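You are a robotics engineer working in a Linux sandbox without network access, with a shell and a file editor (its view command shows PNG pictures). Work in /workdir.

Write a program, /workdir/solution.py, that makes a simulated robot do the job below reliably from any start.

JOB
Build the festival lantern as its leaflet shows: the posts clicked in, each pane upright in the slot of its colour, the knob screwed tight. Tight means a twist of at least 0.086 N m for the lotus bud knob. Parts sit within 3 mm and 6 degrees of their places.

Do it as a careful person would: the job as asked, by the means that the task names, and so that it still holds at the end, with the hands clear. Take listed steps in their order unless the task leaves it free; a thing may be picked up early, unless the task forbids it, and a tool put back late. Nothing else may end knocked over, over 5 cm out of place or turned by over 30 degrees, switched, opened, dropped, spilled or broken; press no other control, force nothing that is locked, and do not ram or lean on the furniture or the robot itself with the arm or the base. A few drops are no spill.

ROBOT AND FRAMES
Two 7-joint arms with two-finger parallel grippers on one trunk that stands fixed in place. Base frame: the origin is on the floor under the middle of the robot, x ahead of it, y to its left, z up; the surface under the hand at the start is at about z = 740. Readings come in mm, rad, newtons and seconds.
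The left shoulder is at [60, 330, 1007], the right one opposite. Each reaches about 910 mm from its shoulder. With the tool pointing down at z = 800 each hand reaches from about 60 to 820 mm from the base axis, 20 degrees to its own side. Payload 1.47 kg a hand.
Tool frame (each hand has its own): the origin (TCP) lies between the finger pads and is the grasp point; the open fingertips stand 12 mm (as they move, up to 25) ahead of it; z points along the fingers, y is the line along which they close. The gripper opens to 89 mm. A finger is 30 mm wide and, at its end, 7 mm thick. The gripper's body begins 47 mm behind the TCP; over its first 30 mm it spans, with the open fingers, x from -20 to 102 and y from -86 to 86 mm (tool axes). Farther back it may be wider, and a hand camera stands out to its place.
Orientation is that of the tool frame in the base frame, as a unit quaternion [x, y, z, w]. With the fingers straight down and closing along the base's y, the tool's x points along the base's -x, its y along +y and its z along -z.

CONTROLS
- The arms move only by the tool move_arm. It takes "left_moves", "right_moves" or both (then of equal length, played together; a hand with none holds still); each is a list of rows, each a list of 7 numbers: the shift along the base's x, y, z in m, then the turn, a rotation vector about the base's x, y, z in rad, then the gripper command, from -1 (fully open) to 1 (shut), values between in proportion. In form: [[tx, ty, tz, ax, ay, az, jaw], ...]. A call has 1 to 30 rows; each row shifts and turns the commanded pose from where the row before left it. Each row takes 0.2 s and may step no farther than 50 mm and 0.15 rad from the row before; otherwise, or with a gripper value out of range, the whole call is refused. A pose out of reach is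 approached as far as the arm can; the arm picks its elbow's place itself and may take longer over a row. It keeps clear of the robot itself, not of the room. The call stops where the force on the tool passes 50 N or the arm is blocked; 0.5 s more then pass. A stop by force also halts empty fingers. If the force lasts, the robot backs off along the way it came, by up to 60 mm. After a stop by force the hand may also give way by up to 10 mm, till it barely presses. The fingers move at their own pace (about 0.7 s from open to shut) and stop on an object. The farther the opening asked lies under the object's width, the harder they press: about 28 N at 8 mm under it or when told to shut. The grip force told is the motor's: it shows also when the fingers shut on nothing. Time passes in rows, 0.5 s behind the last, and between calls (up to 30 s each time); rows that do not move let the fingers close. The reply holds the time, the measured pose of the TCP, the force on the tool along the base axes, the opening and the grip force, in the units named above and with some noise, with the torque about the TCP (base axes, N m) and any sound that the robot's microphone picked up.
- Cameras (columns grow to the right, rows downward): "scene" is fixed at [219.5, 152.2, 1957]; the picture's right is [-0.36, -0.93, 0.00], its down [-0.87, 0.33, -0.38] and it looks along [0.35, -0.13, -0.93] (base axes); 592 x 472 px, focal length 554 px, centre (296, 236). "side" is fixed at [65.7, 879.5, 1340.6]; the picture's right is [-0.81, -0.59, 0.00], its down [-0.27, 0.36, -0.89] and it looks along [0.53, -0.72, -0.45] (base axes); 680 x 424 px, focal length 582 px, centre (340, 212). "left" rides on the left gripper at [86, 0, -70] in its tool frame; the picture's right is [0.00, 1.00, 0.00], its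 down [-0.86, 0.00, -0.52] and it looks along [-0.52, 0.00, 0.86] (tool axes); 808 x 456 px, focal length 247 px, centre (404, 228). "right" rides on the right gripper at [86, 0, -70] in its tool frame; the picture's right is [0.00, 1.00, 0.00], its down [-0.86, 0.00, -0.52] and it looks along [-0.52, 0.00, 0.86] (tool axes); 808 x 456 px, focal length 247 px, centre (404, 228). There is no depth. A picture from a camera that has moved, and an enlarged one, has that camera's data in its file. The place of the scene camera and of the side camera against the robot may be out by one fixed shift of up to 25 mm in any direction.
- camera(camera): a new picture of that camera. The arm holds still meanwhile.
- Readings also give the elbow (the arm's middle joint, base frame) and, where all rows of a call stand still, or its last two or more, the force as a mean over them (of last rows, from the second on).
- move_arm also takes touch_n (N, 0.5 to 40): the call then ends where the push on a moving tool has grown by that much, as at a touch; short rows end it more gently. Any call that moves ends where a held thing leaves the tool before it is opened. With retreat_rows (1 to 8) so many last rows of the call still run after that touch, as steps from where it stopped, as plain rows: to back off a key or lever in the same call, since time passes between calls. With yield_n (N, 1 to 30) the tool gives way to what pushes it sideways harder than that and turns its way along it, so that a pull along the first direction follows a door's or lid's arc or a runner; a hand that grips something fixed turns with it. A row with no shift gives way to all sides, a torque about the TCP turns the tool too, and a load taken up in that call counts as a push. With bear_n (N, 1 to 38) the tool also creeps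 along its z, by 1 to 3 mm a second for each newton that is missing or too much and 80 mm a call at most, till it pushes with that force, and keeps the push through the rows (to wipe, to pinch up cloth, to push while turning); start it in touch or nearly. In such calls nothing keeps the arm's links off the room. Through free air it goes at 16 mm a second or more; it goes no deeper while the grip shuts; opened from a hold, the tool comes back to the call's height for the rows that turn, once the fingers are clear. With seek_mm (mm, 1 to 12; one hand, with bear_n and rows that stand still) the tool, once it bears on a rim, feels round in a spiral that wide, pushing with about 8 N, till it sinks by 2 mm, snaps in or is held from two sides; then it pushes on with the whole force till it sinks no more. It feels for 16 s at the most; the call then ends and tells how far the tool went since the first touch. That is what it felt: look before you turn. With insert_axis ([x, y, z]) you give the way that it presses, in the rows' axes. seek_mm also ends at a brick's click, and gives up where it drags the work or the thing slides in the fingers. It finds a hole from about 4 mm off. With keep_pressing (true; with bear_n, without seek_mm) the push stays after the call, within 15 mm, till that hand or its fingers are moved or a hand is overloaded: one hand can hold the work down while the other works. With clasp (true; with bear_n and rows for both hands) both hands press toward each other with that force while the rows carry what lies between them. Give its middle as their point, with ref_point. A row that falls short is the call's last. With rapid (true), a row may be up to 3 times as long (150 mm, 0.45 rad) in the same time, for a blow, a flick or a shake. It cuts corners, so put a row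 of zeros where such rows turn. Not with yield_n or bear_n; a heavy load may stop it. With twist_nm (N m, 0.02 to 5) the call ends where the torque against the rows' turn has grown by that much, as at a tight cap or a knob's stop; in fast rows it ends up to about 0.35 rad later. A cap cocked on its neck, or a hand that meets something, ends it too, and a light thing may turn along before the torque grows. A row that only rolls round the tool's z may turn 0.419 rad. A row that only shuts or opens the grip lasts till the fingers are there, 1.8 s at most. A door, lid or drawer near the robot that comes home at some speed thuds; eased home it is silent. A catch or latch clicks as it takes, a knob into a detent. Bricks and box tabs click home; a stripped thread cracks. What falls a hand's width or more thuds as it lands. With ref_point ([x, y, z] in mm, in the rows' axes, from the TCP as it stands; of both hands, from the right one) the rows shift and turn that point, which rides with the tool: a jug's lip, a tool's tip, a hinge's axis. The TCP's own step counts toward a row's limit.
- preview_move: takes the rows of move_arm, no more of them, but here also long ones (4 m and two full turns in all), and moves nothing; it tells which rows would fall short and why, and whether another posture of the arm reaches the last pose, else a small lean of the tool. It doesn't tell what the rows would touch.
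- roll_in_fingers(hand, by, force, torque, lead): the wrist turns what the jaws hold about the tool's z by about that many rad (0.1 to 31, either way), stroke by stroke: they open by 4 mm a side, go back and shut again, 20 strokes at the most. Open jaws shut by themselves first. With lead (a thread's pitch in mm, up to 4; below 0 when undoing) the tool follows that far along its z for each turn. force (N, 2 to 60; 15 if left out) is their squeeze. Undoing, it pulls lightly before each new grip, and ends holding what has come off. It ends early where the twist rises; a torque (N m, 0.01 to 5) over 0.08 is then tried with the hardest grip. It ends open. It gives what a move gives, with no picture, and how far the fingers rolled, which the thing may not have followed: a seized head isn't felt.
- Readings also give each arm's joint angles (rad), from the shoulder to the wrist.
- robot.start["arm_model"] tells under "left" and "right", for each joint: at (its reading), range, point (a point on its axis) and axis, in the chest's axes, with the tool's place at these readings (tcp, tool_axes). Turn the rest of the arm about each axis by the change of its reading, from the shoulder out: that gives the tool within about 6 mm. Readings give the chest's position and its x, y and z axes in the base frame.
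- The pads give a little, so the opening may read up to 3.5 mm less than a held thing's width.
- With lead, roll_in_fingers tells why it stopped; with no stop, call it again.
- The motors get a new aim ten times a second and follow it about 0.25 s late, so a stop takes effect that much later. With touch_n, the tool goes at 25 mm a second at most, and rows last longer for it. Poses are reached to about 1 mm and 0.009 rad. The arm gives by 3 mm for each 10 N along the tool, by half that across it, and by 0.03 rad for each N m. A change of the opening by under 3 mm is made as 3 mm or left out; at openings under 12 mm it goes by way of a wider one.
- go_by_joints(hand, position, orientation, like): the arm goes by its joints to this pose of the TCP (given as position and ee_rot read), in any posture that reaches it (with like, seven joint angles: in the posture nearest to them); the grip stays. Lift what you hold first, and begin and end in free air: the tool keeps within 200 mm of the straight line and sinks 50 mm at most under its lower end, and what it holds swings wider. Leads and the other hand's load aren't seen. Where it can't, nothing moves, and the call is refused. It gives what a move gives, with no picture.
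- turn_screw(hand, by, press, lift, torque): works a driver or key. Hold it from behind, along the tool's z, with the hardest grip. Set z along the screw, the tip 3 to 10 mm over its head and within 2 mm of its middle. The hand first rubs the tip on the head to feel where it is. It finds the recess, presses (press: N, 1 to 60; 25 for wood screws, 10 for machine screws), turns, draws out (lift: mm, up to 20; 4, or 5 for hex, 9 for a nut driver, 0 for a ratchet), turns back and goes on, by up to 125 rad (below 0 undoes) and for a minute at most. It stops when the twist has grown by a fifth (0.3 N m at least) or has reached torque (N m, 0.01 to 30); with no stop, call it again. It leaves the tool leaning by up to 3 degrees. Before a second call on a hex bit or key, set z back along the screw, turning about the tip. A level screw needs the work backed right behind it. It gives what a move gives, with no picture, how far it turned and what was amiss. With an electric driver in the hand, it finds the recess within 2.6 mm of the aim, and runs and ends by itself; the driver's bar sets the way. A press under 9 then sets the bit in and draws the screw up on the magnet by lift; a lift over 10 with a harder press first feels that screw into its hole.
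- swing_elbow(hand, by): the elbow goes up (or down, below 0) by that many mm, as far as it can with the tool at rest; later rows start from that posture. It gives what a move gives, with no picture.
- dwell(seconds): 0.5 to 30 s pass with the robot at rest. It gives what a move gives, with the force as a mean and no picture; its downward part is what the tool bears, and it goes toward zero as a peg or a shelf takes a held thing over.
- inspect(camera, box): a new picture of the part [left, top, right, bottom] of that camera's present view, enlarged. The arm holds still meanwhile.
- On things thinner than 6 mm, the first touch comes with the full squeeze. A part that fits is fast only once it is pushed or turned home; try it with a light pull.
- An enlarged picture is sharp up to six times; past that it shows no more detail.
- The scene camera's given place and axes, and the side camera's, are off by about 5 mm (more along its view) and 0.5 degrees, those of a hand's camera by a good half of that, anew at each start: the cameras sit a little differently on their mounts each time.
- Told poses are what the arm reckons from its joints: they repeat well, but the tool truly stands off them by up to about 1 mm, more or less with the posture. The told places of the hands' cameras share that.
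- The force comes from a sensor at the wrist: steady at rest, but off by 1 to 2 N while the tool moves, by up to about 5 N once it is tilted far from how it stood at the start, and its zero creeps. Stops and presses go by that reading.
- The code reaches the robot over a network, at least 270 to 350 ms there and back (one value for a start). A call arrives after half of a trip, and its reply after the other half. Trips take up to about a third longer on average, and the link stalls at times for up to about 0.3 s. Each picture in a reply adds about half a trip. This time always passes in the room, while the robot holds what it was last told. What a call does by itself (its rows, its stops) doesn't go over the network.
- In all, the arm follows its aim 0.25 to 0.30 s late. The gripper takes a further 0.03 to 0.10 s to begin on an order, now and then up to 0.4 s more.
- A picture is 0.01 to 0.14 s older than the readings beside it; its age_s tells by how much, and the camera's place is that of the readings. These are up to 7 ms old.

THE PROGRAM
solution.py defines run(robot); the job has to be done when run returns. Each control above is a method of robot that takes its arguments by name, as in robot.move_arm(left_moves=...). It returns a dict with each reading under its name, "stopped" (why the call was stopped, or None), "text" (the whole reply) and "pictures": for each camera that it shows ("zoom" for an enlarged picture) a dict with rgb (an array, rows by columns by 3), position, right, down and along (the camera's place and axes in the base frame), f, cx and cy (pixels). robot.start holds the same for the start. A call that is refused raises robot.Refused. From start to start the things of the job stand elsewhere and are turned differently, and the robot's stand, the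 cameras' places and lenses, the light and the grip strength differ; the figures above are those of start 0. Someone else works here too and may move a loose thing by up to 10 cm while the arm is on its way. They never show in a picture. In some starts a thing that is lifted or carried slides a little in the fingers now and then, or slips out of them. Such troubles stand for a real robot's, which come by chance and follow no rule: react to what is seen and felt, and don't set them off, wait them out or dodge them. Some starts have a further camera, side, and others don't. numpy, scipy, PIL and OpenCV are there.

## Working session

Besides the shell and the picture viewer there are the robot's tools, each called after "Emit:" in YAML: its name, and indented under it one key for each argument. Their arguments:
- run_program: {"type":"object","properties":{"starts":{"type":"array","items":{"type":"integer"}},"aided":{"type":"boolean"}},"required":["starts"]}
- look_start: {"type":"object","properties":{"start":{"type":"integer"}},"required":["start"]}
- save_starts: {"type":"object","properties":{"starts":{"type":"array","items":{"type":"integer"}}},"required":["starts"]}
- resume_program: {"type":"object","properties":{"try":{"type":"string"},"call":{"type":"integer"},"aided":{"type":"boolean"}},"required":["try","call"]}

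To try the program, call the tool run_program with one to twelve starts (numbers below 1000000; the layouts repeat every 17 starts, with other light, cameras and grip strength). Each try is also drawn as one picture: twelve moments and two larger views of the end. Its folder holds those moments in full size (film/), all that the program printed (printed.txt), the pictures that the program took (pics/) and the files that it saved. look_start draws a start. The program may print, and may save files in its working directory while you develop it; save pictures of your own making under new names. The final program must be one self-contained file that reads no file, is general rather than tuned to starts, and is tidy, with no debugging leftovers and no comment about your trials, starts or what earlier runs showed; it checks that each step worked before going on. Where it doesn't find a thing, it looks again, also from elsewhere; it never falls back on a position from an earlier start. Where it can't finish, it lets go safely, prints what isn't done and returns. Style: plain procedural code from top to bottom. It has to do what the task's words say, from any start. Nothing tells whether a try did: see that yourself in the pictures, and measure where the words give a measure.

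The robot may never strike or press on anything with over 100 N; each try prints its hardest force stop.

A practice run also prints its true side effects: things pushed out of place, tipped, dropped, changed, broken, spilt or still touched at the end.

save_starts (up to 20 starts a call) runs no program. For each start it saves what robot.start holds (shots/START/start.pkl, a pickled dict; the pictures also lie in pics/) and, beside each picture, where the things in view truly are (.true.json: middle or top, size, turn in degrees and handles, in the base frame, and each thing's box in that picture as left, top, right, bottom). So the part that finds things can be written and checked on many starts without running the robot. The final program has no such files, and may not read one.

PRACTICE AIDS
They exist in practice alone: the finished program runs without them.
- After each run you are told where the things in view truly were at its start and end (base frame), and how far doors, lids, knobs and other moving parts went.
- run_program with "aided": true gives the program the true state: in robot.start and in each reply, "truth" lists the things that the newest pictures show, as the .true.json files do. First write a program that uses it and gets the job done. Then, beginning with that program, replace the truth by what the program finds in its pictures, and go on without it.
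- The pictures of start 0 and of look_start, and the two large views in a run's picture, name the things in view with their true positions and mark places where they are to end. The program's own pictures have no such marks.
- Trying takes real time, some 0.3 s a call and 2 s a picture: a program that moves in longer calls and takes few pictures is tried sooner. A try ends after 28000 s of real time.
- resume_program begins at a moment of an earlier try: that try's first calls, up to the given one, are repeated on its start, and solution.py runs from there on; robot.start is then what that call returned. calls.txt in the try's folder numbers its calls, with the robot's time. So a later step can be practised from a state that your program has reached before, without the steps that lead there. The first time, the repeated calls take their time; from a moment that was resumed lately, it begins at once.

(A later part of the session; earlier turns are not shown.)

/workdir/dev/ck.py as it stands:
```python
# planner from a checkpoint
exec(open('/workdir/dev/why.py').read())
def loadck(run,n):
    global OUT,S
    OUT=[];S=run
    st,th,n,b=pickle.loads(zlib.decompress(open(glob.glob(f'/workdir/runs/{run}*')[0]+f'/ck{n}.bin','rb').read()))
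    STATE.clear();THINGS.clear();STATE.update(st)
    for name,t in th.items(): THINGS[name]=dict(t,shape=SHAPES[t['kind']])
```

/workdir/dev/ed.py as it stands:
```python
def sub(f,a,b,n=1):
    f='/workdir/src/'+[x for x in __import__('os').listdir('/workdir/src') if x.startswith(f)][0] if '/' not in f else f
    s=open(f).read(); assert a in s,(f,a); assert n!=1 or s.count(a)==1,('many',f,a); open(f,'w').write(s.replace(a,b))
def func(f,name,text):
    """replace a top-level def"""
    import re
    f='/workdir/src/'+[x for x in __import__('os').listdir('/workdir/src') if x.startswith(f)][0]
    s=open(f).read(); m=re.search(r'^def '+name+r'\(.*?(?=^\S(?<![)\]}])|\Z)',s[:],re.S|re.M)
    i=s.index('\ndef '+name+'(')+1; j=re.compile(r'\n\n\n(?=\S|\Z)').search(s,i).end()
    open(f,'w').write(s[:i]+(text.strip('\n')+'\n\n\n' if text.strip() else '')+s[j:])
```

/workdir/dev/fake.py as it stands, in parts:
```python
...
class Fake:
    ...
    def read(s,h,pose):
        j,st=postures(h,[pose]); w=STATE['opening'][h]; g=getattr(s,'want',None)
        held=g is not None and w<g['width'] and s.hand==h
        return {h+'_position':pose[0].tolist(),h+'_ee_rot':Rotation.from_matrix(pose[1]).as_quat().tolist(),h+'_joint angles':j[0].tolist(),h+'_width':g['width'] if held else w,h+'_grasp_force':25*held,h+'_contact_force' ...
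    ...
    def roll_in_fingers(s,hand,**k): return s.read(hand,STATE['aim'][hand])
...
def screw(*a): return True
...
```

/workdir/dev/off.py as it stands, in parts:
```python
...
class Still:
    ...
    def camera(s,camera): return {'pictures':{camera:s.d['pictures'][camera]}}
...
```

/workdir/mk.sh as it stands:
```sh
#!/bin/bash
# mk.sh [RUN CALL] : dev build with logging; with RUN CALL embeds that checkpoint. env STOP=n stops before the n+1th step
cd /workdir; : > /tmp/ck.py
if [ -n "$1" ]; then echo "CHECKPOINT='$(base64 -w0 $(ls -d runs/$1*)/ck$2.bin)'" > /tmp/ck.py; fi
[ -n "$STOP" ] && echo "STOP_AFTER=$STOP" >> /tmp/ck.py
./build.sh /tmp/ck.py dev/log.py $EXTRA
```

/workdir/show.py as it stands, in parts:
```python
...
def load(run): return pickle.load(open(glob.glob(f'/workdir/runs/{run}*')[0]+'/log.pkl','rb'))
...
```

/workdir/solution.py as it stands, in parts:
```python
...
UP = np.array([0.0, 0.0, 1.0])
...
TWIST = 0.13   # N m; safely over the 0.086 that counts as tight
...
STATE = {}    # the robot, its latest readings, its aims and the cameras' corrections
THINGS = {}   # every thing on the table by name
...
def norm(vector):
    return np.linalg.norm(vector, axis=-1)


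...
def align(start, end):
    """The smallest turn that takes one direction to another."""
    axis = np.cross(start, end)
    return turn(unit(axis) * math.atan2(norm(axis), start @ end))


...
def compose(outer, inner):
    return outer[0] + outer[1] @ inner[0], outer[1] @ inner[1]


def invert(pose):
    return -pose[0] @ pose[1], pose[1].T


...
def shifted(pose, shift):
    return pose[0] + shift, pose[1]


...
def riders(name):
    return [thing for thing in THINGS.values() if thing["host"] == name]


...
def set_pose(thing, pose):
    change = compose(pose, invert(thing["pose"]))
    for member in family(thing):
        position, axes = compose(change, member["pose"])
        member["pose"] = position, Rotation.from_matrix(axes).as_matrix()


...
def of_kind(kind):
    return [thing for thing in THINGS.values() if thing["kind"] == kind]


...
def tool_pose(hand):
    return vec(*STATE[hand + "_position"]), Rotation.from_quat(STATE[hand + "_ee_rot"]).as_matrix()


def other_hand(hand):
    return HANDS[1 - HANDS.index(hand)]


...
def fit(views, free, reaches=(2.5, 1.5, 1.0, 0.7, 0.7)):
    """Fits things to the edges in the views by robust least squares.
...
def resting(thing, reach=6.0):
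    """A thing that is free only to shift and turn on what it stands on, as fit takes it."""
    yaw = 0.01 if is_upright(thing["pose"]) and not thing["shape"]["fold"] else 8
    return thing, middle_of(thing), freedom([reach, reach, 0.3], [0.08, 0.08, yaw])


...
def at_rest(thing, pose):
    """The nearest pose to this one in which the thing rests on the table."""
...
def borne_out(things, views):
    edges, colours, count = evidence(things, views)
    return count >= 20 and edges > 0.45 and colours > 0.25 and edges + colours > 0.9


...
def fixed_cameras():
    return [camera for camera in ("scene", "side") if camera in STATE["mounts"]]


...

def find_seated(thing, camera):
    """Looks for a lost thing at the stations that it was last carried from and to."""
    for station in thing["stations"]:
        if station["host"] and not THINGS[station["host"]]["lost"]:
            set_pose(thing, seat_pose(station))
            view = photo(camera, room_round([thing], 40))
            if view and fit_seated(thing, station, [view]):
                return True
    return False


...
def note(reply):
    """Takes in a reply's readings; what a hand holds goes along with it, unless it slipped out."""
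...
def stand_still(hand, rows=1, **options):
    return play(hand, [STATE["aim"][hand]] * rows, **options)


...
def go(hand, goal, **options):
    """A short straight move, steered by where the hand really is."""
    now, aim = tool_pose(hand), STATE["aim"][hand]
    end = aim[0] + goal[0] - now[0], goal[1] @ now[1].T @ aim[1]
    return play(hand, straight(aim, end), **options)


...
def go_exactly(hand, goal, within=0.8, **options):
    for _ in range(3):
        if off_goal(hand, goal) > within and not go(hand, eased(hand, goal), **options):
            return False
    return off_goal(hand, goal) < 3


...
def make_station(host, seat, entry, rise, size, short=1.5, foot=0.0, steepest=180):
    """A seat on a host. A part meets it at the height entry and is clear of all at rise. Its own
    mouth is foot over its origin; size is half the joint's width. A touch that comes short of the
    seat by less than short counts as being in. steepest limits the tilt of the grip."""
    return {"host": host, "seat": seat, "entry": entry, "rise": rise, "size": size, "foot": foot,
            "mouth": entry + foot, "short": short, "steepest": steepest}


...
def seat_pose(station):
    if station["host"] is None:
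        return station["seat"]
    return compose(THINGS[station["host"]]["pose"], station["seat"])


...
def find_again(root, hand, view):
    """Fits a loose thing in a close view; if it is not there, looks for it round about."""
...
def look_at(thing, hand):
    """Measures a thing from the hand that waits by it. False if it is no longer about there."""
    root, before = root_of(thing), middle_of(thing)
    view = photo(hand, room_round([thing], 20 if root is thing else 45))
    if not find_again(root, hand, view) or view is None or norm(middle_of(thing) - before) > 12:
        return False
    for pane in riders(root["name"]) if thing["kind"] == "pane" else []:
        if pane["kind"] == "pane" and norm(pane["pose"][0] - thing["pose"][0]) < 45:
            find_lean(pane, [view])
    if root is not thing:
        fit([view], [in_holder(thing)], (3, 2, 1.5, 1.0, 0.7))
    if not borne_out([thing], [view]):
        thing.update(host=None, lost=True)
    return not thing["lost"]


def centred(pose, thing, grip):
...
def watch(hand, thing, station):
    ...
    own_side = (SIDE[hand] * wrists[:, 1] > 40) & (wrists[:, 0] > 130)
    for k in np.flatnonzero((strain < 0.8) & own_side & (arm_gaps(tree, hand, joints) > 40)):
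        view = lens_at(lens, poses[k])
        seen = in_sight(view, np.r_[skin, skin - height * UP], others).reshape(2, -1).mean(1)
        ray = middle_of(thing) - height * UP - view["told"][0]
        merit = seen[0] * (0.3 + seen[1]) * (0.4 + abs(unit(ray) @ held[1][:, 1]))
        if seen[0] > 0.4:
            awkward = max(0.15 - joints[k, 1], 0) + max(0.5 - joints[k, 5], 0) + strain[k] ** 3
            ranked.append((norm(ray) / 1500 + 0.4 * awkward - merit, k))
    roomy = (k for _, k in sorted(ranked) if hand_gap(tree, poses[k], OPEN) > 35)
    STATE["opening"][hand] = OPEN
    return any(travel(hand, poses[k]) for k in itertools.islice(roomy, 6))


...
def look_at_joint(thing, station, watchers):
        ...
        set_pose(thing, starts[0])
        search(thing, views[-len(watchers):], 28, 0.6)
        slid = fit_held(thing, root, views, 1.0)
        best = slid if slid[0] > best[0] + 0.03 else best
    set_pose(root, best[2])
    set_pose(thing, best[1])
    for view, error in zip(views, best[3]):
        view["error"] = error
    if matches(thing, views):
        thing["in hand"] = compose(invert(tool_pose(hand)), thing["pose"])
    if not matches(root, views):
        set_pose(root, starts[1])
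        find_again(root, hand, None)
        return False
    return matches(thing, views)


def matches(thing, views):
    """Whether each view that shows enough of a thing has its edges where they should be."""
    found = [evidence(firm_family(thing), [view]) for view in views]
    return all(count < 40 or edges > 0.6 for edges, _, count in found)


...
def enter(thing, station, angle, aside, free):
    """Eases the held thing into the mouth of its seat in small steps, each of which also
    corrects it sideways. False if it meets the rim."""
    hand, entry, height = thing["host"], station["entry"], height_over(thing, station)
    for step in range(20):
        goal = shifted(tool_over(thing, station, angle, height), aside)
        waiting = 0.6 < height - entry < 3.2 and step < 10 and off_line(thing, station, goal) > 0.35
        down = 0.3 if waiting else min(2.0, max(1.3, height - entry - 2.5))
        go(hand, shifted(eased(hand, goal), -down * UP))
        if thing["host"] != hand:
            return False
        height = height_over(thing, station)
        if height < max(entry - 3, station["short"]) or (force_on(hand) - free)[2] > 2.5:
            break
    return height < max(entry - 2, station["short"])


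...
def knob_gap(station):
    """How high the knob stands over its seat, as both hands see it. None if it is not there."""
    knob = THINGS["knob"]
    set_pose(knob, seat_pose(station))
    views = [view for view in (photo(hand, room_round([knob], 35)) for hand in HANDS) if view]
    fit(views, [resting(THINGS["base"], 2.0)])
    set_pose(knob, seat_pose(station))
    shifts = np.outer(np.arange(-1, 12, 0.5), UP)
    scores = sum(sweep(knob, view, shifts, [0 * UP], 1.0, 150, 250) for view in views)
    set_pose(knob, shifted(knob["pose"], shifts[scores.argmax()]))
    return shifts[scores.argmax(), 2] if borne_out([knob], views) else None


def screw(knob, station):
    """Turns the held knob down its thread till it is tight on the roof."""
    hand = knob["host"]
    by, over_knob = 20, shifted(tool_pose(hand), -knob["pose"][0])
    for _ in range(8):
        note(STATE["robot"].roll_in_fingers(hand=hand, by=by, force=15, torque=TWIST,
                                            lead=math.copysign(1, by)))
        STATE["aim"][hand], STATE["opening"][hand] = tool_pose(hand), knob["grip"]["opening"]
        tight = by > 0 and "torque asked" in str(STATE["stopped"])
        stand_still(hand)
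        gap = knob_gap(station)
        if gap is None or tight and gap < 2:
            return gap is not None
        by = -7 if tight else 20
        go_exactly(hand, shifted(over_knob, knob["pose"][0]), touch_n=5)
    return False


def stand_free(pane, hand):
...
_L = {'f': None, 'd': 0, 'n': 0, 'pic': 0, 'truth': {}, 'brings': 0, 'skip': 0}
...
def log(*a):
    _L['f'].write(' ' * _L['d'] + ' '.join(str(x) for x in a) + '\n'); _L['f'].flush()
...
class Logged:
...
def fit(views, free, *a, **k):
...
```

```bash
cd /workdir; for r in 0 3 7 9 10 14; do echo "== $r"; awk '/bring knob \[@roof/{p=1} p' runs/023_start$r/log.txt | sed 's/ T \[[^]]*\]//' | awk '/< grasp True/{print prev} /fit.* knob/{if(n++<4)print substr($0,1,130)} /> watch|> insert|< lower/{print prev} /^ *#/{prev=$1" "$5" "$6" "$7" "$8" "$9" "$10} /< enter/{printf "%s %s | ", $3, prev} /> screw/{exit}' | sed 's/^ *//; s/  */ /g' | cut -c1-200; grep "^END \(roof\|frame\)" runs/023_start$r/log.txt | cut -c1-60; done
```

```text
== 0
fit [371] scene knob [389.9 270.5 740. ] yaw 64.9 z [-0. -0.] moved [ 0.8 -0.1 -0. ] 0.0deg ev 0.95 0.79 40
fit [372] right knob [390.4 271. 739.6] yaw 64.9 z [0. 0.] moved [ 0. 0.3 -0.4] 0.0deg ev 0.82 0.72 150
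#757 270.8 768.2] F [-0.3 0. -0.3]
#759 -18.3 988.7] F [-0.5 0. -0.3]
fit [373, 374, 375] right knob [507.4 -19.2 960.2] yaw 37.4 z [1.3 1. ] moved [-0.7 -0.5 0.1] 1.3deg ev 0.84 0.59 420
fit [376, 377, 378] right knob [507.3 -19.3 960. ] yaw 37.4 z [1.1 1. ] moved [-0.2 -0.2 -0.2] 1.2deg ev 0.86 0.59 421
#760 202.3 930.7] F [ 0.3 0.
True #773 -18.6 971.9] F [-0.1 -0.2 -0.2] | #774 3} [508.2 -18.4 970. ] F
END roof [506.9 -17.5 892.6] yaw 77.2 z [-0.1  0.2] frame Fa
END frame [507.7 -17.1 882.3] yaw -42.9 z [-0.2  0.2] base F
== 3
fit [548] right knob [ 407. -330.8 739.8] yaw -67.6 z [ 0. -0.] moved [ 0.2 0.5 -0.2] 0.0deg ev 0.85 0.71 146
#969 406.6 -331.4 768.6] F [ 1.2
#971 -46.8 989. ] F [ 1.4
fit [549, 550, 551] right knob [484.1 -47.8 958.9] yaw -34.6 z [1.7 2.1] moved [-1.3 -1.2 -1.2] 2.5deg ev 0.90 0.61 470
fit [552, 553, 554] right knob [483.9 -48. 958.6] yaw -34.6 z [1.9 2.3] moved [-0.2 -0.3 0.1] 2.7deg ev 0.92 0.61 473
#972 254.3 929.4] F [-1.2 3.3 0.5]
fit [555, 556] right knob [485. -46.7 951.5] yaw -34.6 z [0.5 0.7] moved [-0.3 -0.2 -0.3] 0.2deg ev 0.93 0.63 353
False #988 -45.7 974.6] F [ 0.8 -0.2 | False #993 -45.8 974.8] F [1.5 0.1 4.3] | True #997 -45.3 974. ] F [ 0.9 | #998 3} [485.4 -45.6 972.8] F [
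END roof [483.3 -45.6 892.4] yaw 5.3 z [0.3 0.4] frame False
END frame [484.4 -46.5 882.1] yaw -54.5 z [0.1 0.1] base Fal
== 7
fit [393] scene knob [523.4 302.3 740. ] yaw 56.5 z [-0. -0.] moved [ 0. -0.3 -0. ] 0.0deg ev 0.88 0.71 134
fit [394] left knob [524.4 300.6 739.7] yaw 56.5 z [0. 0.] moved [ 0.1 0.5 -0.3] 0.0deg ev 0.82 0.71 147
#803 300.3 768.7] F [ 0.3 0.7
#805 5.4 991.1] F [ 0.4 0.8
fit [395, 396, 397] left knob [520. 5.5 961.1] yaw 34.9 z [ 0.4 -0.5] moved [-1.3 0.2 -1. ] 0.6deg ev 0.91 0.59 394
fit [398, 399, 400] left knob [520.4 5.2 962.3] yaw 35.3 z [ 0.1 -0.8] moved [ 2.1 -1.7 0.6] 0.8deg ev 0.78 0.57 388
#806 579.2 -215.9 929.5] F [ 0.8
True #818 5.6 974.6] F [ 0.3 0.9 | #819 3} [521.5 5.4 974.6] F [
END roof [520.1   5.2 892.9] yaw 39.5 z [0.2 0. ] frame Fals
END frame [520.    5.1 882.5] yaw -20.5 z [-0.1  0.2] base F
== 9
fit [343] scene knob [404.9 287.6 740. ] yaw 63.7 z [-0. -0.] moved [ 0.4 1.3 -0. ] 0.0deg ev 0.86 0.77 110
fit [344] left knob [405.3 285. 739.7] yaw 63.7 z [ 0. -0.] moved [-0.5 0.1 -0.3] 0.0deg ev 0.83 0.75 150
#671 284.5 768.6] F [ 0.6 -0.1
#673 -25.5 990.5] F [ 0.4 0.1
fit [345, 346, 347] left knob [499.3 -25.2 961.3] yaw 45.4 z [-0.5 0.2] moved [-1. 0.2 -0.3] 0.2deg ev 0.82 0.61 400
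fit [348, 349, 350] left knob [499.5 -25.5 961. ] yaw 45.5 z [-4.1 3.4] moved [-0.5 -0.3 -0. ] 2.7deg ev 0.72 0.62 412
#674 553.5 -249. 930.4] F [ 0.
False #692 -25.6 974.7] F [-0.2 1.5 5.4] | True #696 -25.3 972.6] F [ 0.3 1.3 | #697 3} [501.7 -25. 970.5] F [
END roof [500.6 -25.7 892.5] yaw 108.7 z [-0.   0.4] frame F
END frame [500.1 -25.2 882.1] yaw -71.5 z [0.1 0.2] base Fal
== 10
fit [425] scene knob [ 388.4 -256. 740. ] yaw -43.4 z [-0. -0.] moved [-0.3 -0.1 -0. ] 0.0deg ev 0.76 0.53 120
fit [426] left knob [ 391.7 -254.1 739.7] yaw -43.4 z [ 0. -0.] moved [ 0.3 -0.2 -0.3] 0.0deg ev 0.81 0.82 152
#763 391.6 -254.4 768.5] F [ 0.1
#766 2.4 990. ] F [ 0.1
fit [427, 428, 429] left knob [476.5 3.8 960.7] yaw -30.5 z [ 1.4 -1.2] moved [-0.2 1.1 -0.7] 1.7deg ev 0.89 0.66 449
fit [430, 431, 432] left knob [476.8 3.3 960.4] yaw -31.2 z [-3.8 4.6] moved [ 2.3 -1.5 0.8] 1.7deg ev 0.76 0.65 440
#767 545.6 -216.9 930.3] F [ 0.4
False #784 1.8 974.6] F [-0.3 0.4 2.4] | False #790 3.5 974.7] F [-0.2 0.3 2.6] | False #794 1.3 974.7] F [0.4 0.2 2.9] | False #801 1.8 974.5] F [-0.6 0.5 4.4] | True #805 3.1 972.3] F [-0.3 0. -0.1]
END roof [477.5   3.7 892.6] yaw 60.4 z [ 0.  -0.1] frame Fa
END frame [477.2   3.6 882.8] yaw 0.2 z [-0.3  0. ] base Fal
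== 14
fit [369] scene knob [432.5 362.8 740. ] yaw 61.0 z [-0. -0.] moved [ 0.3 -0.3 0. ] 0.0deg ev 0.80 0.77 107
fit [370] left knob [433.8 363.9 739.5] yaw 61.0 z [0. 0.] moved [-0.6 -0. -0.5] 0.0deg ev 0.83 0.72 152
#732 363.6 768.4] F [-0.6 0.3 0.4]
#734 -3.7 990. ] F [-0.6 0.4
fit [371, 372, 373] left knob [513.4 -2.2 960.4] yaw 20.5 z [-0.4 -0. ] moved [-1.7 1.4 -0.7] 0.5deg ev 0.90 0.62 423
fit [374, 375, 376] left knob [513.4 -2.2 961.2] yaw 20.2 z [ 0.7 -0.3] moved [ 1.9 -0.8 0.4] 0.6deg ev 0.80 0.61 415
#735 572.5 -226.7 931.3] F [-0.5 -0.7
True #749 -4.9 972.9] F [-0.4 0.4 0.3] | #750 3} [516.6 -4.6 970.5] F [-0.7
END roof [515.9  -1.6 892.2] yaw 24.5 z [-0.1 -0. ] frame Fa
END frame [516.8  -1.1 882.3] yaw -35.3 z [-0.1 -0. ] base F
```

```bash
cd /workdir; for r in 0 3 7 9 10 14; do echo "== $r $(cat runs/023_start$r/printed.txt | head -c 700 | tr '\n' ' ' | sed 's/ok #//g')"; awk '/> stand_free/{n=0} /fit.* pane/{n++; l=$0} /< stand_free/{printf "%d:", n; match(l,/z \[[^]]*\]/); printf "%s ", substr(l,RSTART+2,RLENGTH-2)}' runs/023_start$r/log.txt; echo; done; ls runs/023_start0 | grep -v "^f0\|^ck"
```

```text
== 0 survey 2-38 93s; stand_knob 38-52 41s;  lamp 52-84 57s;  drum 84-115 56s; slide_base 115-128 29s;  post 2 128-170 72s;  post 1 170-208 56s;  post 4 208-250 62s;  post 3 250-291 60s;  post 6 291-328 59s;  post 5 328-365 60s;  pane 2 365-403 71s; straighten pane 2 403-403 0s;  pane 4 403-451 81s; straighten pane 4 451-451 0s;  pane 1 451-493 73s; straighten pane 1 493-493 0s;  pane 6 493-565 124s; straighten pane 6 565-565 0s;  pane 3 565-606 70s; straighten pane 3 606-606 0s;  pane 5 606-678 120s; straighten pane 5 678-678 0s; set_panes_upright 678-682 12s;  frame 682-716 50s;  roof 716-749
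1:[0.7 0.6] 2:[-1.6  0.4] 1:[-0.5  1.6] 1:[-0.2 -0.4] 1:[-0.9  0.2] 2:[ 0.4 -1.1] 
== 3 survey 2-37 93s; stand_knob 37-53 47s;  lamp 53-87 65s;  drum 87-121 66s; slide_base 121-135 33s;  post 2 135-176 74s;  post 1 176-213 59s;  post 4 213-252 62s;  post 3 252-291 61s;  post 6 291-327 60s;  post 5 327-364 61s;  pane 2 364-397 66s; straighten pane 2 397-397 0s;  pane 4 397-433 65s; straighten pane 4 433-433 0s;  pane 1 433-763 640s; straighten pane 1 763-763 0s;  pane 6 763-802 77s; straighten pane 6 802-802 0s;  pane 3 802-851 89s; straighten pane 3 851-851 0s;  pane 5 851-891 75s; straighten pane 5 891-891 0s; set_panes_upright 891-895 14s;  frame 895-928 52s;  roof 928-962 
1:[ 1.  -0.6] 1:[ 0.1 -0.8] 1:[-0.4  0. ] 1:[-0.6  0.4] 3:[-0.1  1.2] 1:[0.  0.1] 
== 7 survey 2-41 98s; stand_knob 41-58 48s;  lamp 58-94 67s;  drum 94-129 65s; slide_base 129-144 36s;  post 2 144-189 78s;  post 1 189-227 61s;  post 4 227-266 62s;  post 3 266-301 58s;  post 6 301-338 61s;  post 5 338-402 107s;  pane 2 402-442 74s; straighten pane 2 442-442 0s;  pane 4 442-481 70s; straighten pane 4 481-481 0s;  pane 1 481-520 69s; straighten pane 1 520-520 0s;  pane 6 520-591 124s; straighten pane 6 591-607 29s;  pane 3 607-650 77s; straighten pane 3 650-650 0s;  pane 5 650-712 103s; straighten pane 5 712-712 0s; set_panes_upright 712-732 45s;  frame 732-760 46s;  roof 760-7
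1:[-0.3 -1. ] 1:[-1.3 -0.2] 1:[-0.   0.2] 1:[ 0.1 -0.2] 1:[-0.8 -2.1] 2:[-1.6 -0.2] 1:[-0.8  1. ] 1:[ 0. -0.] 
== 9 survey 2-38 93s; stand_knob 38-54 45s;  lamp 54-90 69s;  drum 90-122 61s; slide_base 122-134 24s;  post 2 134-169 67s;  post 1 169-208 60s;  post 4 208-244 56s;  post 3 244-284 61s;  post 6 284-323 65s;  post 5 323-357 61s;  pane 2 357-390 62s; straighten pane 2 390-390 0s;  pane 4 390-428 65s; straighten pane 4 428-428 0s;  pane 1 428-461 63s; straighten pane 1 461-461 0s;  pane 6 461-498 74s; straighten pane 6 498-498 0s;  pane 3 498-543 80s; straighten pane 3 543-543 0s;  pane 5 543-585 75s; straighten pane 5 585-585 0s; set_panes_upright 585-590 17s;  frame 590-628 56s;  roof 628-664 6
1:[-1.   0.7] 1:[0.1 0.1] 1:[-1.4 -0.5] 1:[-0.6  0.5] 2:[0.3 1.5] 1:[-0.1 -0.1] 
== 10 survey 2-52 99s; stand_knob 52-86 98s;  lamp 86-125 74s;  drum 125-158 57s; slide_base 158-171 29s;  post 2 171-208 66s;  post 1 208-246 59s;  post 4 246-286 65s;  post 3 286-325 60s;  post 6 325-362 60s;  post 5 362-403 68s;  pane 5 403-439 62s; straighten pane 5 439-455 26s;  pane 3 455-500 73s; straighten pane 3 500-500 0s;  pane 6 500-538 66s; straighten pane 6 538-538 0s;  pane 1 538-577 69s; straighten pane 1 577-577 0s;  pane 4 577-615 68s; straighten pane 4 615-615 0s;  pane 2 615-655 69s; straighten pane 2 655-655 0s; set_panes_upright 655-686 59s;  frame 686-722 53s;  roof 722-75
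1:[-0.1  0.1] 1:[-0.5  0.3] 2:[ 0.  -0.6] 1:[-0.9 -0.8] 1:[ 1.1 -0.8] 1:[0.  0.3] 1:[ 0.1 -0. ] 2:[-0.7 -0.5] 
== 14 survey 2-37 94s; stand_knob 37-51 43s;  lamp 51-86 70s;  drum 86-126 73s; slide_base 126-141 37s;  post 2 141-184 77s;  post 1 184-221 60s;  post 4 221-256 58s;  post 3 256-298 67s;  post 6 298-332 60s;  post 5 332-371 73s;  pane 5 371-405 69s; straighten pane 5 405-405 0s;  pane 3 405-447 78s; straighten pane 3 447-447 0s;  pane 6 447-484 68s; straighten pane 6 484-484 0s;  pane 1 484-559 131s; straighten pane 1 559-559 0s;  pane 4 559-600 73s; straighten pane 4 600-600 0s;  pane 2 600-638 71s; straighten pane 2 638-638 0s; set_panes_upright 638-663 53s;  frame 663-696 52s;  roof 696-725 
1:[-0.1  0. ] 2:[0.3 0. ] 1:[ 0.2 -1.1] 1:[0.5 0.6] 1:[0. 0.] 1:[ 0.1 -0.7] 1:[-0.5 -0.6] 
calls.txt
film.png
log.txt
printed.txt
snaps.bin
solution.py
```

```bash
cd /workdir; cat dev/ed.py
cat > /tmp/e1.py <<'E'
exec(open('dev/ed.py').read())
sub('55', '''def find_seated(''', '''def level_out(thing):
    """Sets a thing and its riders to the heights at which they must rest, if they are near them.
    The arm knows heights better than pictures tell them."""
    rest = seat_pose(thing["station"]) if thing["host"] else at_rest(thing, thing["pose"])
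    drop = thing["pose"][0][2] - rest[0][2]
    if abs(drop) < 1.5:
        set_pose(thing, shifted(thing["pose"], -drop * UP))
    for rider in riders(thing["name"]):
        level_out(rider)


def find_seated(''')
sub('80', '''    if not borne_out([thing], [view]):
        thing.update(host=None, lost=True)
    return not thing["lost"]
''', '''    if not borne_out([thing], [view]):
        thing.update(host=None, lost=True)
    level_out(root)
    return not thing["lost"]
''')
sub('80', '''    if matches(thing, views):
        thing["in hand"] = compose(invert(tool_pose(hand)), thing["pose"])
    if not matches(root, views):
        set_pose(root, starts[1])
        find_again(root, hand, None)
        return False
    return matches(thing, views)
''', '''    held, stands = matches(thing, views), matches(root, views)
    if held:
        sunk = starts[0][0][2] - thing["pose"][0][2]
        set_pose(thing, shifted(thing["pose"], sunk * (abs(sunk) < 2.5) * UP))
        thing["in hand"] = compose(invert(tool_pose(hand)), thing["pose"])
    if not stands:
        stands = find_again(root, hand, None) and norm(root["pose"][0] - best[2][0]) < 1.5
        if stands:
            set_pose(root, best[2])
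    level_out(root)
    return held and stands
''')
sub('80', '''            ranked.append((norm(ray) / 1500 + 0.4 * awkward - merit, k))''',
'''            tried = sum(norm(poses[k][0] - spot) < 120 for spot in station["poor views"])
            ranked.append((norm(ray) / 1500 + 0.4 * awkward + 0.5 * tried - merit, k))''')
sub('80', '''        if thing["host"] != hand:
            return False
        go(hand, shifted(tool_pose(hand),
                         max(station''', '''        if thing["host"] != hand:
            return False
        station["poor views"].append(tool_pose(other_hand(hand))[0])
        go(hand, shifted(tool_pose(hand),
                         max(station''')
sub('70', '''"short": short, "steepest": steepest}''', '''"short": short, "steepest": steepest, "poor views": []}''')
func('80', 'screw', '''def screw(knob, station):
    """Turns the held knob down its thread till it is tight on the roof."""
    hand = knob["host"]
    by, over_knob = 20, tool_pose(hand)[0][2] - knob["pose"][0][2]
    for _ in range(8):
        note(STATE["robot"].roll_in_fingers(hand=hand, by=by, force=15, torque=TWIST,
                                            lead=math.copysign(1, by)))
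        STATE["aim"][hand], STATE["opening"][hand] = tool_pose(hand), knob["grip"]["opening"]
        tight = by > 0 and "torque asked" in str(STATE["stopped"])
        stand_still(hand)
        gap = knob_gap(station)
        if gap is None or tight and gap < 2:
            return gap is not None
        by, axes = -7 if tight else 20, tool_pose(hand)[1]
        go_exactly(hand, (knob["pose"][0] + over_knob * UP, align(axes[:, 2], -UP) @ axes),
                   touch_n=5)
    return False
''')
sub('80', '''    fit(views, [resting(THINGS["base"], 2.0)])
    set_pose(knob, seat_pose(station))
''', '''    fit(views, [resting(THINGS["base"], 2.0)])
    level_out(THINGS["base"])
    set_pose(knob, seat_pose(station))
''')
E
python3 /tmp/e1.py; grep -n "def level_out" -A3 src/55*; cat > dev/peek.py <<'E'

# ======== dev: truth of base and panes after every move (aided runs)
_play0 = Logged.__getattr__
def _peek(s):
    base = THINGS.get('base')
    if not base or not any(p['host'] == 'base' for p in of_kind('pane')): return
    seen = {}
    for c in fixed_cameras():
        rep = s.r.camera(camera=c); _L['n'] += 1
        for t in rep.get('truth') or []: seen[t['name']] = t
        if sum('pane' in n for n in seen) == 6: break
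    b = next((t for n, t in seen.items() if 'base' in n), None)
    mid = np.array(b['centre'][:2]) if b else base['pose'][0][:2]
    row = []
    for n, t in sorted(seen.items()):
        if 'pane' in n and norm(np.array(t['centre'][:2]) - mid) < 90 and t['centre'][2] < 821:
            row.append(f"{n.split()[0]}:{t['tilt']}/{norm(np.array(t['centre'][:2]) - mid):.0f}")
    line = f"base {b and b['centre'][:2]} {b and b['yaw']} " + ' '.join(row)
    if line != _L.get('peek'): log('PEEK', line)
    _L['peek'] = line
def _getattr(s, name):
    call = _play0(s, name)
    def g(**k):
        rep = call(**k)
        if name in ('move_arm', 'roll_in_fingers', 'go_by_joints'): _peek(s)
        return rep
    return g
Logged.__getattr__ = _getattr
E
python3 - <<'E'
import json
d=json.load(open('/workdir/shots/0/pics/000_scene.true.json')); d=d if isinstance(d,list) else d.get('things',d)
print([t['name'] for t in d])
E
EXTRA=dev/peek.py ./mk.sh; timeout 300 python3 dev/fake.py '[11]' 0 2>&1 | tail -3 | cut -c1-300; EXTRA=dev/peek.py ./mk.sh; tail -3 solution.py
```

```text
def sub(f,a,b,n=1):
    f='/workdir/src/'+[x for x in __import__('os').listdir('/workdir/src') if x.startswith(f)][0] if '/' not in f else f
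    s=open(f).read(); assert a in s,(f,a); assert n!=1 or s.count(a)==1,('many',f,a); open(f,'w').write(s.replace(a,b))
def func(f,name,text):
    """replace a top-level def"""
    import re
    f='/workdir/src/'+[x for x in __import__('os').listdir('/workdir/src') if x.startswith(f)][0]
    s=open(f).read(); m=re.search(r'^def '+name+r'\(.*?(?=^\S(?<![)\]}])|\Z)',s[:],re.S|re.M)
    i=s.index('\ndef '+name+'(')+1; j=re.compile(r'\n\n\n(?=\S|\Z)').search(s,i).end()
    open(f,'w').write(s[:i]+(text.strip('\n')+'\n\n\n' if text.strip() else '')+s[j:])
71:def level_out(thing):
72-    """Sets a thing and its riders to the heights at which they must rest, if they are near them.
73-    The arm knows heights better than pictures tell them."""
74-    rest = seat_pose(thing["station"]) if thing["host"] else at_rest(thing, thing["pose"])
['lantern base', 'lantern lamp', 'shadow drum', 'carp pane', 'star pane', 'lotus pane', 'moon pane', 'hare pane', 'drum pane', 'top frame', 'lantern roof', 'lantern post', 'lantern post', 'lantern post', 'lantern post', 'lantern post']
11 19s sim522 OK [510.  -0.] knobL60 lampR45 drumL50 baseL45 poL0 poL0 poL0 poL0 poL0 poL0 paR0 paR0 paR0 paR20e paR0 paR0 paR0 frameL0 roofR45 knobR0
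        return rep
    return g
Logged.__getattr__ = _getattr
```

Emit:
run_program:
  starts: [11,13,15,16]
  aided: true

```text
start 11: the program ran to its end; ended at 1120 s after 729 calls; force stops 0; side effects: none; picture: runs/024_start11/film.png
truly, at the start (base frame, mm): lantern base middle [662.0, -20.0, 756.0], turned -8.0 degrees; lantern lamp middle [911.0, -120.0, 790.0], turned 43.0 degrees; shadow drum middle [856.0, 19.0, 768.0], turned 179.0 degrees; carp pane middle [670.0, -231.0, 805.0], turned -92.0 degrees; star pane middle [775.0, -233.0, 805.0], turned -92.0 degrees; lotus pane middle [600.0, -229.0, 805.0], turned -92.0 degrees; moon pane middle [705.0, -231.0, 805.0], turned -92.0 degrees; hare pane middle [635.0, -230.0, 805.0], turned -92.0 degrees; drum pane middle [740.0, -232.0, 805.0], turned -92.0 degrees; top frame middle [587.0, 479.0, 772.0], turned 135.0 degrees; lantern roof middle [863.0, -407.0, 762.0], turned 165.0 degrees; lantern post middle [657.0, 244.0, 813.0], turned -98.0 degrees; lantern post middle [696.0, 239.0, 813.0], turned -98.0 degrees; lantern post middle [736.0, 233.0, 813.0], turned -98.0 degrees; lantern post middle [652.0, 204.0, 813.0], turned -98.0 degrees; lantern post middle [691.0, 199.0, 813.0], turned -98.0 degrees
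truly, at the end (base frame, mm): lantern base middle [524.0, -3.0, 756.0], turned -11.0 degrees; lantern lamp middle [525.0, -3.0, 808.0], turned 61.0 degrees; shadow drum middle [524.0, -3.0, 822.0], turned 131.0 degrees; carp pane middle [677.0, -231.0, 805.0], turned -91.0 degrees; star pane middle [637.0, -232.0, 805.0], turned -91.0 degrees; lotus pane middle [588.0, 21.0, 817.0], turned -70.0 degrees; moon pane middle [538.0, 65.0, 817.0], turned 169.0 degrees; hare pane middle [472.0, 43.0, 817.0], turned -132.0 degrees; drum pane middle [742.0, -232.0, 805.0], turned -91.0 degrees; top frame middle [587.0, 479.0, 772.0], turned 135.0 degrees; lantern roof middle [863.0, -407.0, 762.0], turned 165.0 degrees; lantern post middle [603.0, -18.0, 826.0], turned -76.0 degrees; lantern post middle [577.0, 58.0, 826.0], turned -76.0 degrees; lantern post middle [498.0, 73.0, 826.0], turned -166.0 degrees; lantern post middle [550.0, -78.0, 826.0], turned -130.0 degrees; lantern post middle [472.0, -63.0, 826.0], turned -124.0 degrees
survey ok #2-37 80s; stand_knob ok #37-52 40s;  lamp ok #52-123 126s;  drum ok #123-158 61s; slide_base ok #158-170 24s;  post 2 ok #170-206 66s;  post 1 ok #206-246 61s;  post 4 ok #246-283 57s;  post 3 ok #283-323 60s;  post 6 ok #323-357 57s;  post 5 ok #357-396 63s;  pane 2 ok #396-437 66s; straighten pane 2 ok #437-437 0s;  pane 4 ok #437-501 76s; straighten pane 4 ok #501-501 0s;  pane 1 ok #501-565 77s; straighten pane 1 ok #565-565 0s;  pane 6 FAILED #565-725 188s; Not done: the yellow pane and what follows.
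cpu 96s calls 729 time 1119

start 13: the program ran to its end; ended at 1723 s after 1113 calls; force stops 0; side effects: lantern knob is still touched; picture: runs/024_start13/film.png
truly, at the start (base frame, mm): lantern base middle [615.0, 32.0, 756.0], turned -98.0 degrees; lantern lamp middle [772.0, 49.0, 790.0], turned 96.0 degrees; shadow drum middle [695.0, 319.0, 768.0], turned 74.0 degrees; carp pane middle [630.0, -192.0, 805.0], turned -91.0 degrees; star pane middle [735.0, -194.0, 805.0], turned -91.0 degrees; lotus pane middle [560.0, -190.0, 805.0], turned -91.0 degrees; moon pane middle [665.0, -193.0, 805.0], turned -91.0 degrees; hare pane middle [595.0, -191.0, 805.0], turned -91.0 degrees; drum pane middle [700.0, -194.0, 805.0], turned -91.0 degrees; top frame middle [630.0, 512.0, 772.0], turned -88.0 degrees; lantern roof middle [759.0, -370.0, 762.0], turned 160.0 degrees; lantern post middle [527.0, 233.0, 813.0], turned -89.0 degrees; lantern post middle [567.0, 234.0, 813.0], turned -89.0 degrees; lantern post middle [607.0, 234.0, 813.0], turned -89.0 degrees; lantern post middle [527.0, 193.0, 813.0], turned -89.0 degrees; lantern post middle [567.0, 194.0, 813.0], turned -89.0 degrees
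truly, at the end (base frame, mm): lantern base middle [514.0, -1.0, 756.0], turned -98.0 degrees; lantern lamp middle [514.0, -1.0, 808.0], turned 96.0 degrees; shadow drum middle [514.0, -1.0, 822.0], turned 44.0 degrees; carp pane middle [452.0, 8.0, 817.0], turned -98.0 degrees; star pane middle [472.0, -57.0, 817.0], turned 142.0 degrees; lotus pane middle [539.0, -59.0, 817.0], turned -158.0 degrees; moon pane middle [583.0, -11.0, 817.0], turned -98.0 degrees; hare pane middle [558.0, 53.0, 817.0], turned 142.0 degrees; drum pane middle [488.0, 63.0, 817.0], turned -158.0 degrees; top frame middle [421.0, 700.0, 989.0], turned -81.0 degrees; lantern roof middle [420.0, 700.0, 989.0], turned -81.0 degrees; lantern post middle [578.0, -50.0, 826.0], turned -92.0 degrees; lantern post middle [503.0, -80.0, 826.0], turned -91.0 degrees; lantern post middle [440.0, -31.0, 826.0], turned -75.0 degrees; lantern post middle [588.0, 29.0, 826.0], turned -102.0 degrees; lantern post middle [525.0, 78.0, 826.0], turned -102.0 degrees
survey ok #2-39 82s; stand_knob ok #39-53 42s;  lamp ok #53-87 62s;  drum ok #87-118 53s; slide_base ok #118-132 25s;  post 2 ok #132-171 69s;  post 1 ok #171-211 61s;  post 4 ok #211-250 61s;  post 3 ok #250-287 57s;  post 6 ok #287-324 58s;  post 5 ok #324-358 54s;  pane 2 ok #358-398 70s; straighten pane 2 ok #398-398 0s;  pane 4 ok #398-464 82s; straighten pane 4 ok #464-464 0s;  pane 1 ok #464-540 89s; straighten pane 1 ok #540-540 0s;  pane 6 ok #540-604 82s; straighten pane 6 ok #604-604 0s;  pane 3 ok #604-672 81s; straighten pane 3 ok #672-672 0s;  pane 5 ok #672-732 72s; straighten pane 5 ok #732-732 0s; set_panes_upright ok #732-808 102s;  frame ok #808-859 58s;  roof ok #859-918 71s;  knob FAILED #918-1109 364s; Not done: the knob and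 what follows.
cpu 124s calls 1113 time 1722

start 15: the program ran to its end; ended at 1556 s after 937 calls; force stops 0; side effects: none; picture: runs/024_start15/film.png
truly, at the start (base frame, mm): lantern base middle [663.0, -8.0, 756.0], turned -101.0 degrees; lantern lamp middle [845.0, 60.0, 790.0], turned -122.0 degrees; shadow drum middle [464.0, 8.0, 768.0], turned -7.0 degrees; carp pane middle [637.0, -213.0, 805.0], turned -91.0 degrees; star pane middle [742.0, -215.0, 805.0], turned -91.0 degrees; lotus pane middle [567.0, -212.0, 805.0], turned -91.0 degrees; moon pane middle [672.0, -214.0, 805.0], turned -91.0 degrees; hare pane middle [602.0, -212.0, 805.0], turned -91.0 degrees; drum pane middle [707.0, -215.0, 805.0], turned -91.0 degrees; top frame middle [617.0, 380.0, 772.0], turned -172.0 degrees; lantern roof middle [588.0, -405.0, 762.0], turned 44.0 degrees; lantern post middle [613.0, 229.0, 813.0], turned -104.0 degrees; lantern post middle [651.0, 219.0, 813.0], turned -104.0 degrees; lantern post middle [690.0, 209.0, 813.0], turned -104.0 degrees; lantern post middle [603.0, 190.0, 813.0], turned -104.0 degrees; lantern post middle [641.0, 180.0, 813.0], turned -104.0 degrees
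truly, at the end (base frame, mm): lantern base middle [519.0, -7.0, 756.0], turned -102.0 degrees; lantern lamp middle [520.0, -7.0, 808.0], turned -170.0 degrees; shadow drum middle [520.0, -7.0, 822.0], turned -18.0 degrees; carp pane middle [452.0, 7.0, 817.0], turned -102.0 degrees; star pane middle [472.0, -57.0, 817.0], turned 138.0 degrees; lotus pane middle [540.0, -72.0, 817.0], turned -163.0 degrees; moon pane middle [587.0, -21.0, 817.0], turned -101.0 degrees; hare pane middle [567.0, 44.0, 817.0], turned 138.0 degrees; drum pane middle [498.0, 60.0, 817.0], turned -162.0 degrees; top frame middle [519.0, -7.0, 914.0], turned 139.0 degrees; lantern roof middle [519.0, -7.0, 914.0], turned 77.0 degrees; lantern post middle [596.0, 18.0, 826.0], turned -125.0 degrees; lantern post middle [536.0, 72.0, 826.0], turned -102.0 degrees; lantern post middle [460.0, 47.0, 826.0], turned -125.0 degrees; lantern post middle [579.0, -60.0, 826.0], turned -88.0 degrees; lantern post middle [502.0, -85.0, 826.0], turned -88.0 degrees
survey ok #2-39 84s; stand_knob ok #39-54 43s;  lamp ok #54-88 66s;  drum ok #88-123 66s; slide_base ok #123-136 24s;  post 1 ok #136-175 68s;  post 2 ok #175-209 55s;  post 3 ok #209-240 51s;  post 4 ok #240-286 69s;  post 5 ok #286-327 64s;  post 6 ok #327-362 57s;  pane 2 ok #362-408 78s; straighten pane 2 ok #408-408 0s;  pane 4 ok #408-476 86s; straighten pane 4 ok #476-476 0s;  pane 1 ok #476-559 103s; straighten pane 1 ok #559-559 0s;  pane 6 ok #559-629 89s; straighten pane 6 ok #629-629 0s;  pane 3 ok #629-685 74s; straighten pane 3 ok #685-685 0s;  pane 5 ok #685-755 84s; straighten pane 5 ok #755-755 0s; set_panes_upright ok #755-762 14s;  frame ok #762-807 54s;  roof ok #807-860 67s;  knob ok #860-931 233s; The lantern is built.
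cpu 96s calls 937 time 1555

start 16: the program ran to its end; ended at 1903 s after 1188 calls; force stops 0; side effects: lantern knob is still touched; picture: runs/024_start16/film.png
truly, at the start (base frame, mm): lantern base middle [629.0, 53.0, 756.0], turned 104.0 degrees; lantern lamp middle [486.0, -114.0, 790.0], turned 105.0 degrees; shadow drum middle [847.0, 36.0, 768.0], turned 59.0 degrees; carp pane middle [672.0, -140.0, 805.0], turned -90.0 degrees; star pane middle [777.0, -140.0, 805.0], turned -90.0 degrees; lotus pane middle [603.0, -140.0, 805.0], turned -90.0 degrees; moon pane middle [708.0, -140.0, 805.0], turned -90.0 degrees; hare pane middle [638.0, -140.0, 805.0], turned -90.0 degrees; drum pane middle [743.0, -140.0, 805.0], turned -90.0 degrees; top frame middle [704.0, 442.0, 772.0], turned -61.0 degrees; lantern roof middle [587.0, -383.0, 762.0], turned -157.0 degrees; lantern post middle [623.0, 275.0, 813.0], turned -88.0 degrees; lantern post middle [663.0, 276.0, 813.0], turned -88.0 degrees; lantern post middle [703.0, 278.0, 813.0], turned -88.0 degrees; lantern post middle [625.0, 235.0, 813.0], turned -88.0 degrees; lantern post middle [665.0, 236.0, 813.0], turned -88.0 degrees
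truly, at the end (base frame, mm): lantern base middle [491.0, 20.0, 756.0], turned 103.0 degrees; lantern lamp middle [490.0, 20.0, 808.0], turned 123.0 degrees; shadow drum middle [490.0, 20.0, 822.0], turned 47.0 degrees; carp pane middle [558.0, 36.0, 817.0], turned -76.0 degrees; star pane middle [511.0, 86.0, 817.0], turned 163.0 degrees; lotus pane middle [444.0, 71.0, 817.0], turned -137.0 degrees; moon pane middle [424.0, 3.0, 817.0], turned -76.0 degrees; hare pane middle [472.0, -47.0, 817.0], turned 164.0 degrees; drum pane middle [539.0, -31.0, 817.0], turned -137.0 degrees; top frame middle [422.0, 702.0, 989.0], turned -55.0 degrees; lantern roof middle [421.0, 702.0, 988.0], turned -55.0 degrees; lantern post middle [568.0, -3.0, 826.0], turned -87.0 degrees; lantern post middle [549.0, 75.0, 826.0], turned -81.0 degrees; lantern post middle [472.0, 97.0, 826.0], turned -68.0 degrees; lantern post middle [510.0, -58.0, 826.0], turned -122.0 degrees; lantern post middle [433.0, -35.0, 826.0], turned -122.0 degrees
survey ok #2-40 85s; stand_knob ok #40-57 40s;  lamp ok #57-96 70s;  drum ok #96-168 127s; slide_base ok #168-183 30s;  post 2 ok #183-228 80s;  post 1 ok #228-269 64s;  post 4 ok #269-303 56s;  post 3 ok #303-339 59s;  post 6 ok #339-377 64s;  post 5 ok #377-417 67s;  pane 5 ok #417-459 74s; straighten pane 5 ok #459-459 0s;  pane 3 ok #459-540 101s; straighten pane 3 ok #540-540 0s;  pane 6 ok #540-598 73s; straighten pane 6 ok #598-598 0s;  pane 1 ok #598-732 160s; straighten pane 1 ok #732-732 0s;  pane 4 ok #732-790 76s; straighten pane 4 ok #790-790 0s;  pane 2 ok #790-856 84s; straighten pane 2 ok #856-856 0s; set_panes_upright ok #856-922 97s;  frame ok #922-969 57s;  roof ok #969-1034 77s;  knob FAILED #1034-1184 337s; Not done: the knob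 and what follows.
cpu 123s calls 1188 time 1902
```

```bash
cd /workdir; for r in 13 15 16; do echo "== $r"; awk '/> screw knob/{p=1} p' runs/024_start$r/log.txt | sed 's/ T \[[^]]*\]//' | grep "roll_in\|< knob_gap\|< screw\|PEEK\|< take\|< release\|fit.* knob" | sed 's/^ *//; s/  */ /g; s/, .force.: 15[^}]*}//; s/the twist at the wrist rose to the torque asked for/TIGHT/' | cut -c1-150 | head -24; done
```

```text
== 13
#1018 t1500 roll_in_fingers r0 {'by': 20 [512.8 1.1 972.1] F [0.2 0.4 0.2] w 38.4 0.0 fingers rolled: 18.5 | strokes: 7
PEEK base [515.0, -1.0] -98.0 carp:7/64 drum:0/70 hare:0/70 lotus:7/63 moon:0/70 star:0/69
< knob_gap 1.00 
#1026 t1567 roll_in_fingers r0 {'by': 20 [513.5 0. 965.2] F [0.5 0.2 0.5] w 38.4 0.1 fingers rolled: 15.708 | strokes: 6
< knob_gap -1.00 
#1036 t1608 roll_in_fingers r0 {'by': 20 [514.2 -1.1 963.8] F [0.2 0.4 0.5] w 38.4 0.2 TIGHT fingers rolled: 3.613 | strokes: 4 | stopped: the twist a
PEEK base [514.0, -1.0] -98.0 carp:7/63 drum:0/69 hare:0/70 lotus:7/63 moon:0/70 star:0/69
< knob_gap None 
< screw False 
> fit_seated knob @roof [view:right view:left]
fit [368, 369] right knob [514.8 -0.9 935.1] yaw 23.0 z [-0.2 -1.3] moved [ 1.7 -0.6 -0.9] 1.3deg ev 0.96 0.69 284
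< release True 
fit [374] left knob [513.7 -0.9 935.2] yaw 23.1 z [ 0.7 -0.9] moved [-0.1 -0.6 0.4] 1.0deg ev 0.86 0.74 119
PEEK base [514.0, -1.0] -98.0 carp:7/63 drum:0/69 hare:0/70 lotus:7/63 moon:0/70 star:0/70
< take True 
fit [375, 376, 377] left knob [511.5 1.6 958.9] yaw 19.8 z [-1.1 0.8] moved [-1.6 0.9 -1.9] 1.3deg ev 0.96 0.68 421
fit [378, 379, 380] left knob [511. 1.9 958.4] yaw 19.8 z [-0.4 0.4] moved [-0.5 0.3 -0.5] 0.8deg ev 0.93 0.68 423
fit [381, 382, 383] left knob [511.6 1.5 958.7] yaw 19.9 z [-5.8 4.1] moved [ 0.4 -0.4 -0. ] 0.6deg ev 0.86 0.67 439
fit [386, 387, 388] left knob [513.9 4.1 960.4] yaw 27.2 z [-2.1 1.3] moved [ 1.5 -0.6 -0.6] 2.0deg ev 0.83 0.63 418
fit [389, 390, 391] left knob [513.2 4.5 959.5] yaw 27.1 z [-1. 0.7] moved [-0.7 0.4 -0.9] 1.3deg ev 0.87 0.64 416
fit [392, 393, 394] left knob [513.3 4.4 959.6] yaw 27.2 z [-1.1 0.6] moved [ 0.9 -0.3 -0.5] 0.7deg ev 0.85 0.64 423
fit [397, 398, 399] left knob [512.8 3. 960.4] yaw -9.6 z [ 0.4 -1.8] moved [-0.4 -0.8 -0.2] 2.4deg ev 0.83 0.73 439
fit [400, 401, 402] left knob [512.7 2.8 960.7] yaw -9.7 z [ 0.1 -3.1] moved [-0.1 -0.2 0.4] 1.4deg ev 0.87 0.74 420
fit [403, 404, 405] left knob [512.1 6. 961.2] yaw -9.8 z [-0.3 -3.5] moved [ 0.1 -0.1 -0.2] 4.1deg ev 0.72 0.72 439
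== 15
#906 t1430 roll_in_fingers l0 {'by': 20 [520.6 -6.8 971. ] F [0.1 0.6 0.1] w 38.8 0.0 fingers rolled: 19.024 | strokes: 7
PEEK base [519.0, -7.0] -102.0 carp:0/68 drum:0/69 hare:0/69 lotus:0/70 moon:0/69 star:0/69
< knob_gap 1.50 
#914 t1496 roll_in_fingers l0 {'by': 20 [519.3 -6. 964.3] F [ 0.6 0.6 -0.1] w 38.8 0.0 fingers rolled: 15.359 | strokes: 6
< knob_gap -1.00 
#920 t1533 roll_in_fingers l0 {'by': 20 [519.4 -6. 963. ] F [0.4 0.5 0.1] w 38.8 0.0 TIGHT fingers rolled: 3.543 | strokes: 4 | stopped: the twist at 
PEEK base [519.0, -7.0] -102.0 carp:0/68 drum:0/70 hare:0/70 lotus:0/68 moon:0/69 star:0/69
< knob_gap -1.00 
< screw True 
> fit_seated knob @roof [view:left view:right]
fit [371, 372] left knob [518.8 -7.1 935.3] yaw 16.7 z [0.2 0.5] moved [ 0.1 -0.7 -0.7] 0.5deg ev 0.95 0.79 285
< release True 
== 16
#1090 t1685 roll_in_fingers l0 {'by': 20 [488.6 21.7 973.1] F [ 0.7 -0.4 0.5] w 38.3 0.1 fingers rolled: 18.5 | strokes: 7
< knob_gap 0.50 
#1098 t1751 roll_in_fingers l0 {'by': 20 [490.5 20.1 967.4] F [ 0.4 -0.9 0.6] w 38.3 0.1 fingers rolled: 15.708 | strokes: 6
< knob_gap -1.00 
#1108 t1792 roll_in_fingers l0 {'by': 20 [490.5 20. 965.3] F [ 0.5 -0.9 1.1] w 38.3 0.1 TIGHT fingers rolled: 3.194 | strokes: 4 | stopped: the twist 
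PEEK base [491.0, 20.0] 103.0 carp:0/69 drum:0/70 hare:0/70 lotus:0/69 moon:0/69 star:0/69
< knob_gap None 
< screw False 
> fit_seated knob @roof [view:left view:right]
fit [423, 424] left knob [491. 21.1 936.1] yaw 44.1 z [ 0.6 -1.1] moved [-0. -0.4 0.1] 1.1deg ev 0.78 0.76 301
< release True 
fit [428] left knob [490.7 20.9 936.5] yaw 44.2 z [ 2.6 -1.7] moved [-0.2 -0.1 0.3] 2.1deg ev 0.89 0.79 134
< take True 
fit [429, 430, 431] left knob [490.4 23.5 960.1] yaw 44.8 z [-2.6 1.4] moved [-0.3 1.3 -0.8] 3.1deg ev 0.89 0.69 393
fit [432, 433, 434] left knob [490. 24. 959.] yaw 44.7 z [-2.9 2.1] moved [-0.4 0.5 -1.1] 0.8deg ev 0.94 0.70 387
fit [435, 436, 437] left knob [489.8 24. 958.5] yaw 44.5 z [-4.4 2.3] moved [-0.5 1.6 -0.2] 2.5deg ev 0.88 0.70 406
fit [439, 440, 441] left knob [474.7 38. 957.8] yaw 40.4 z [-1. 1.2] moved [-0.4 0.5 -2.8] 1.5deg ev 0.92 0.71 380
fit [442, 443, 444] left knob [474.5 38.3 957.8] yaw 40.4 z [ 0.6 -0.4] moved [-0.2 0.3 0. ] 2.3deg ev 0.93 0.71 383
fit [445, 446, 447] left knob [474.4 38.4 957.9] yaw 40.3 z [ 0.9 -0.7] moved [ 3.2 -2.2 0.4] 6.7deg ev 0.92 0.71 381
fit [449, 450, 451] left knob [458.6 50.9 961.2] yaw 40.9 z [0.7 0.6] moved [ 0.4 -0.8 0.9] 0.6deg ev 0.86 0.69 417
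fit [452, 453, 454] left knob [458.5 51.1 961.5] yaw 41.0 z [ 1.3 -0.4] moved [-0. 0.2 0.3] 1.2deg ev 0.87 0.69 416
fit [455, 456, 457] left knob [459. 50.8 961.9] yaw 40.9 z [-0.3 1.1] moved [ 1.4 -1.4 -1. ] 1.1deg ev 0.84 0.70 414
```

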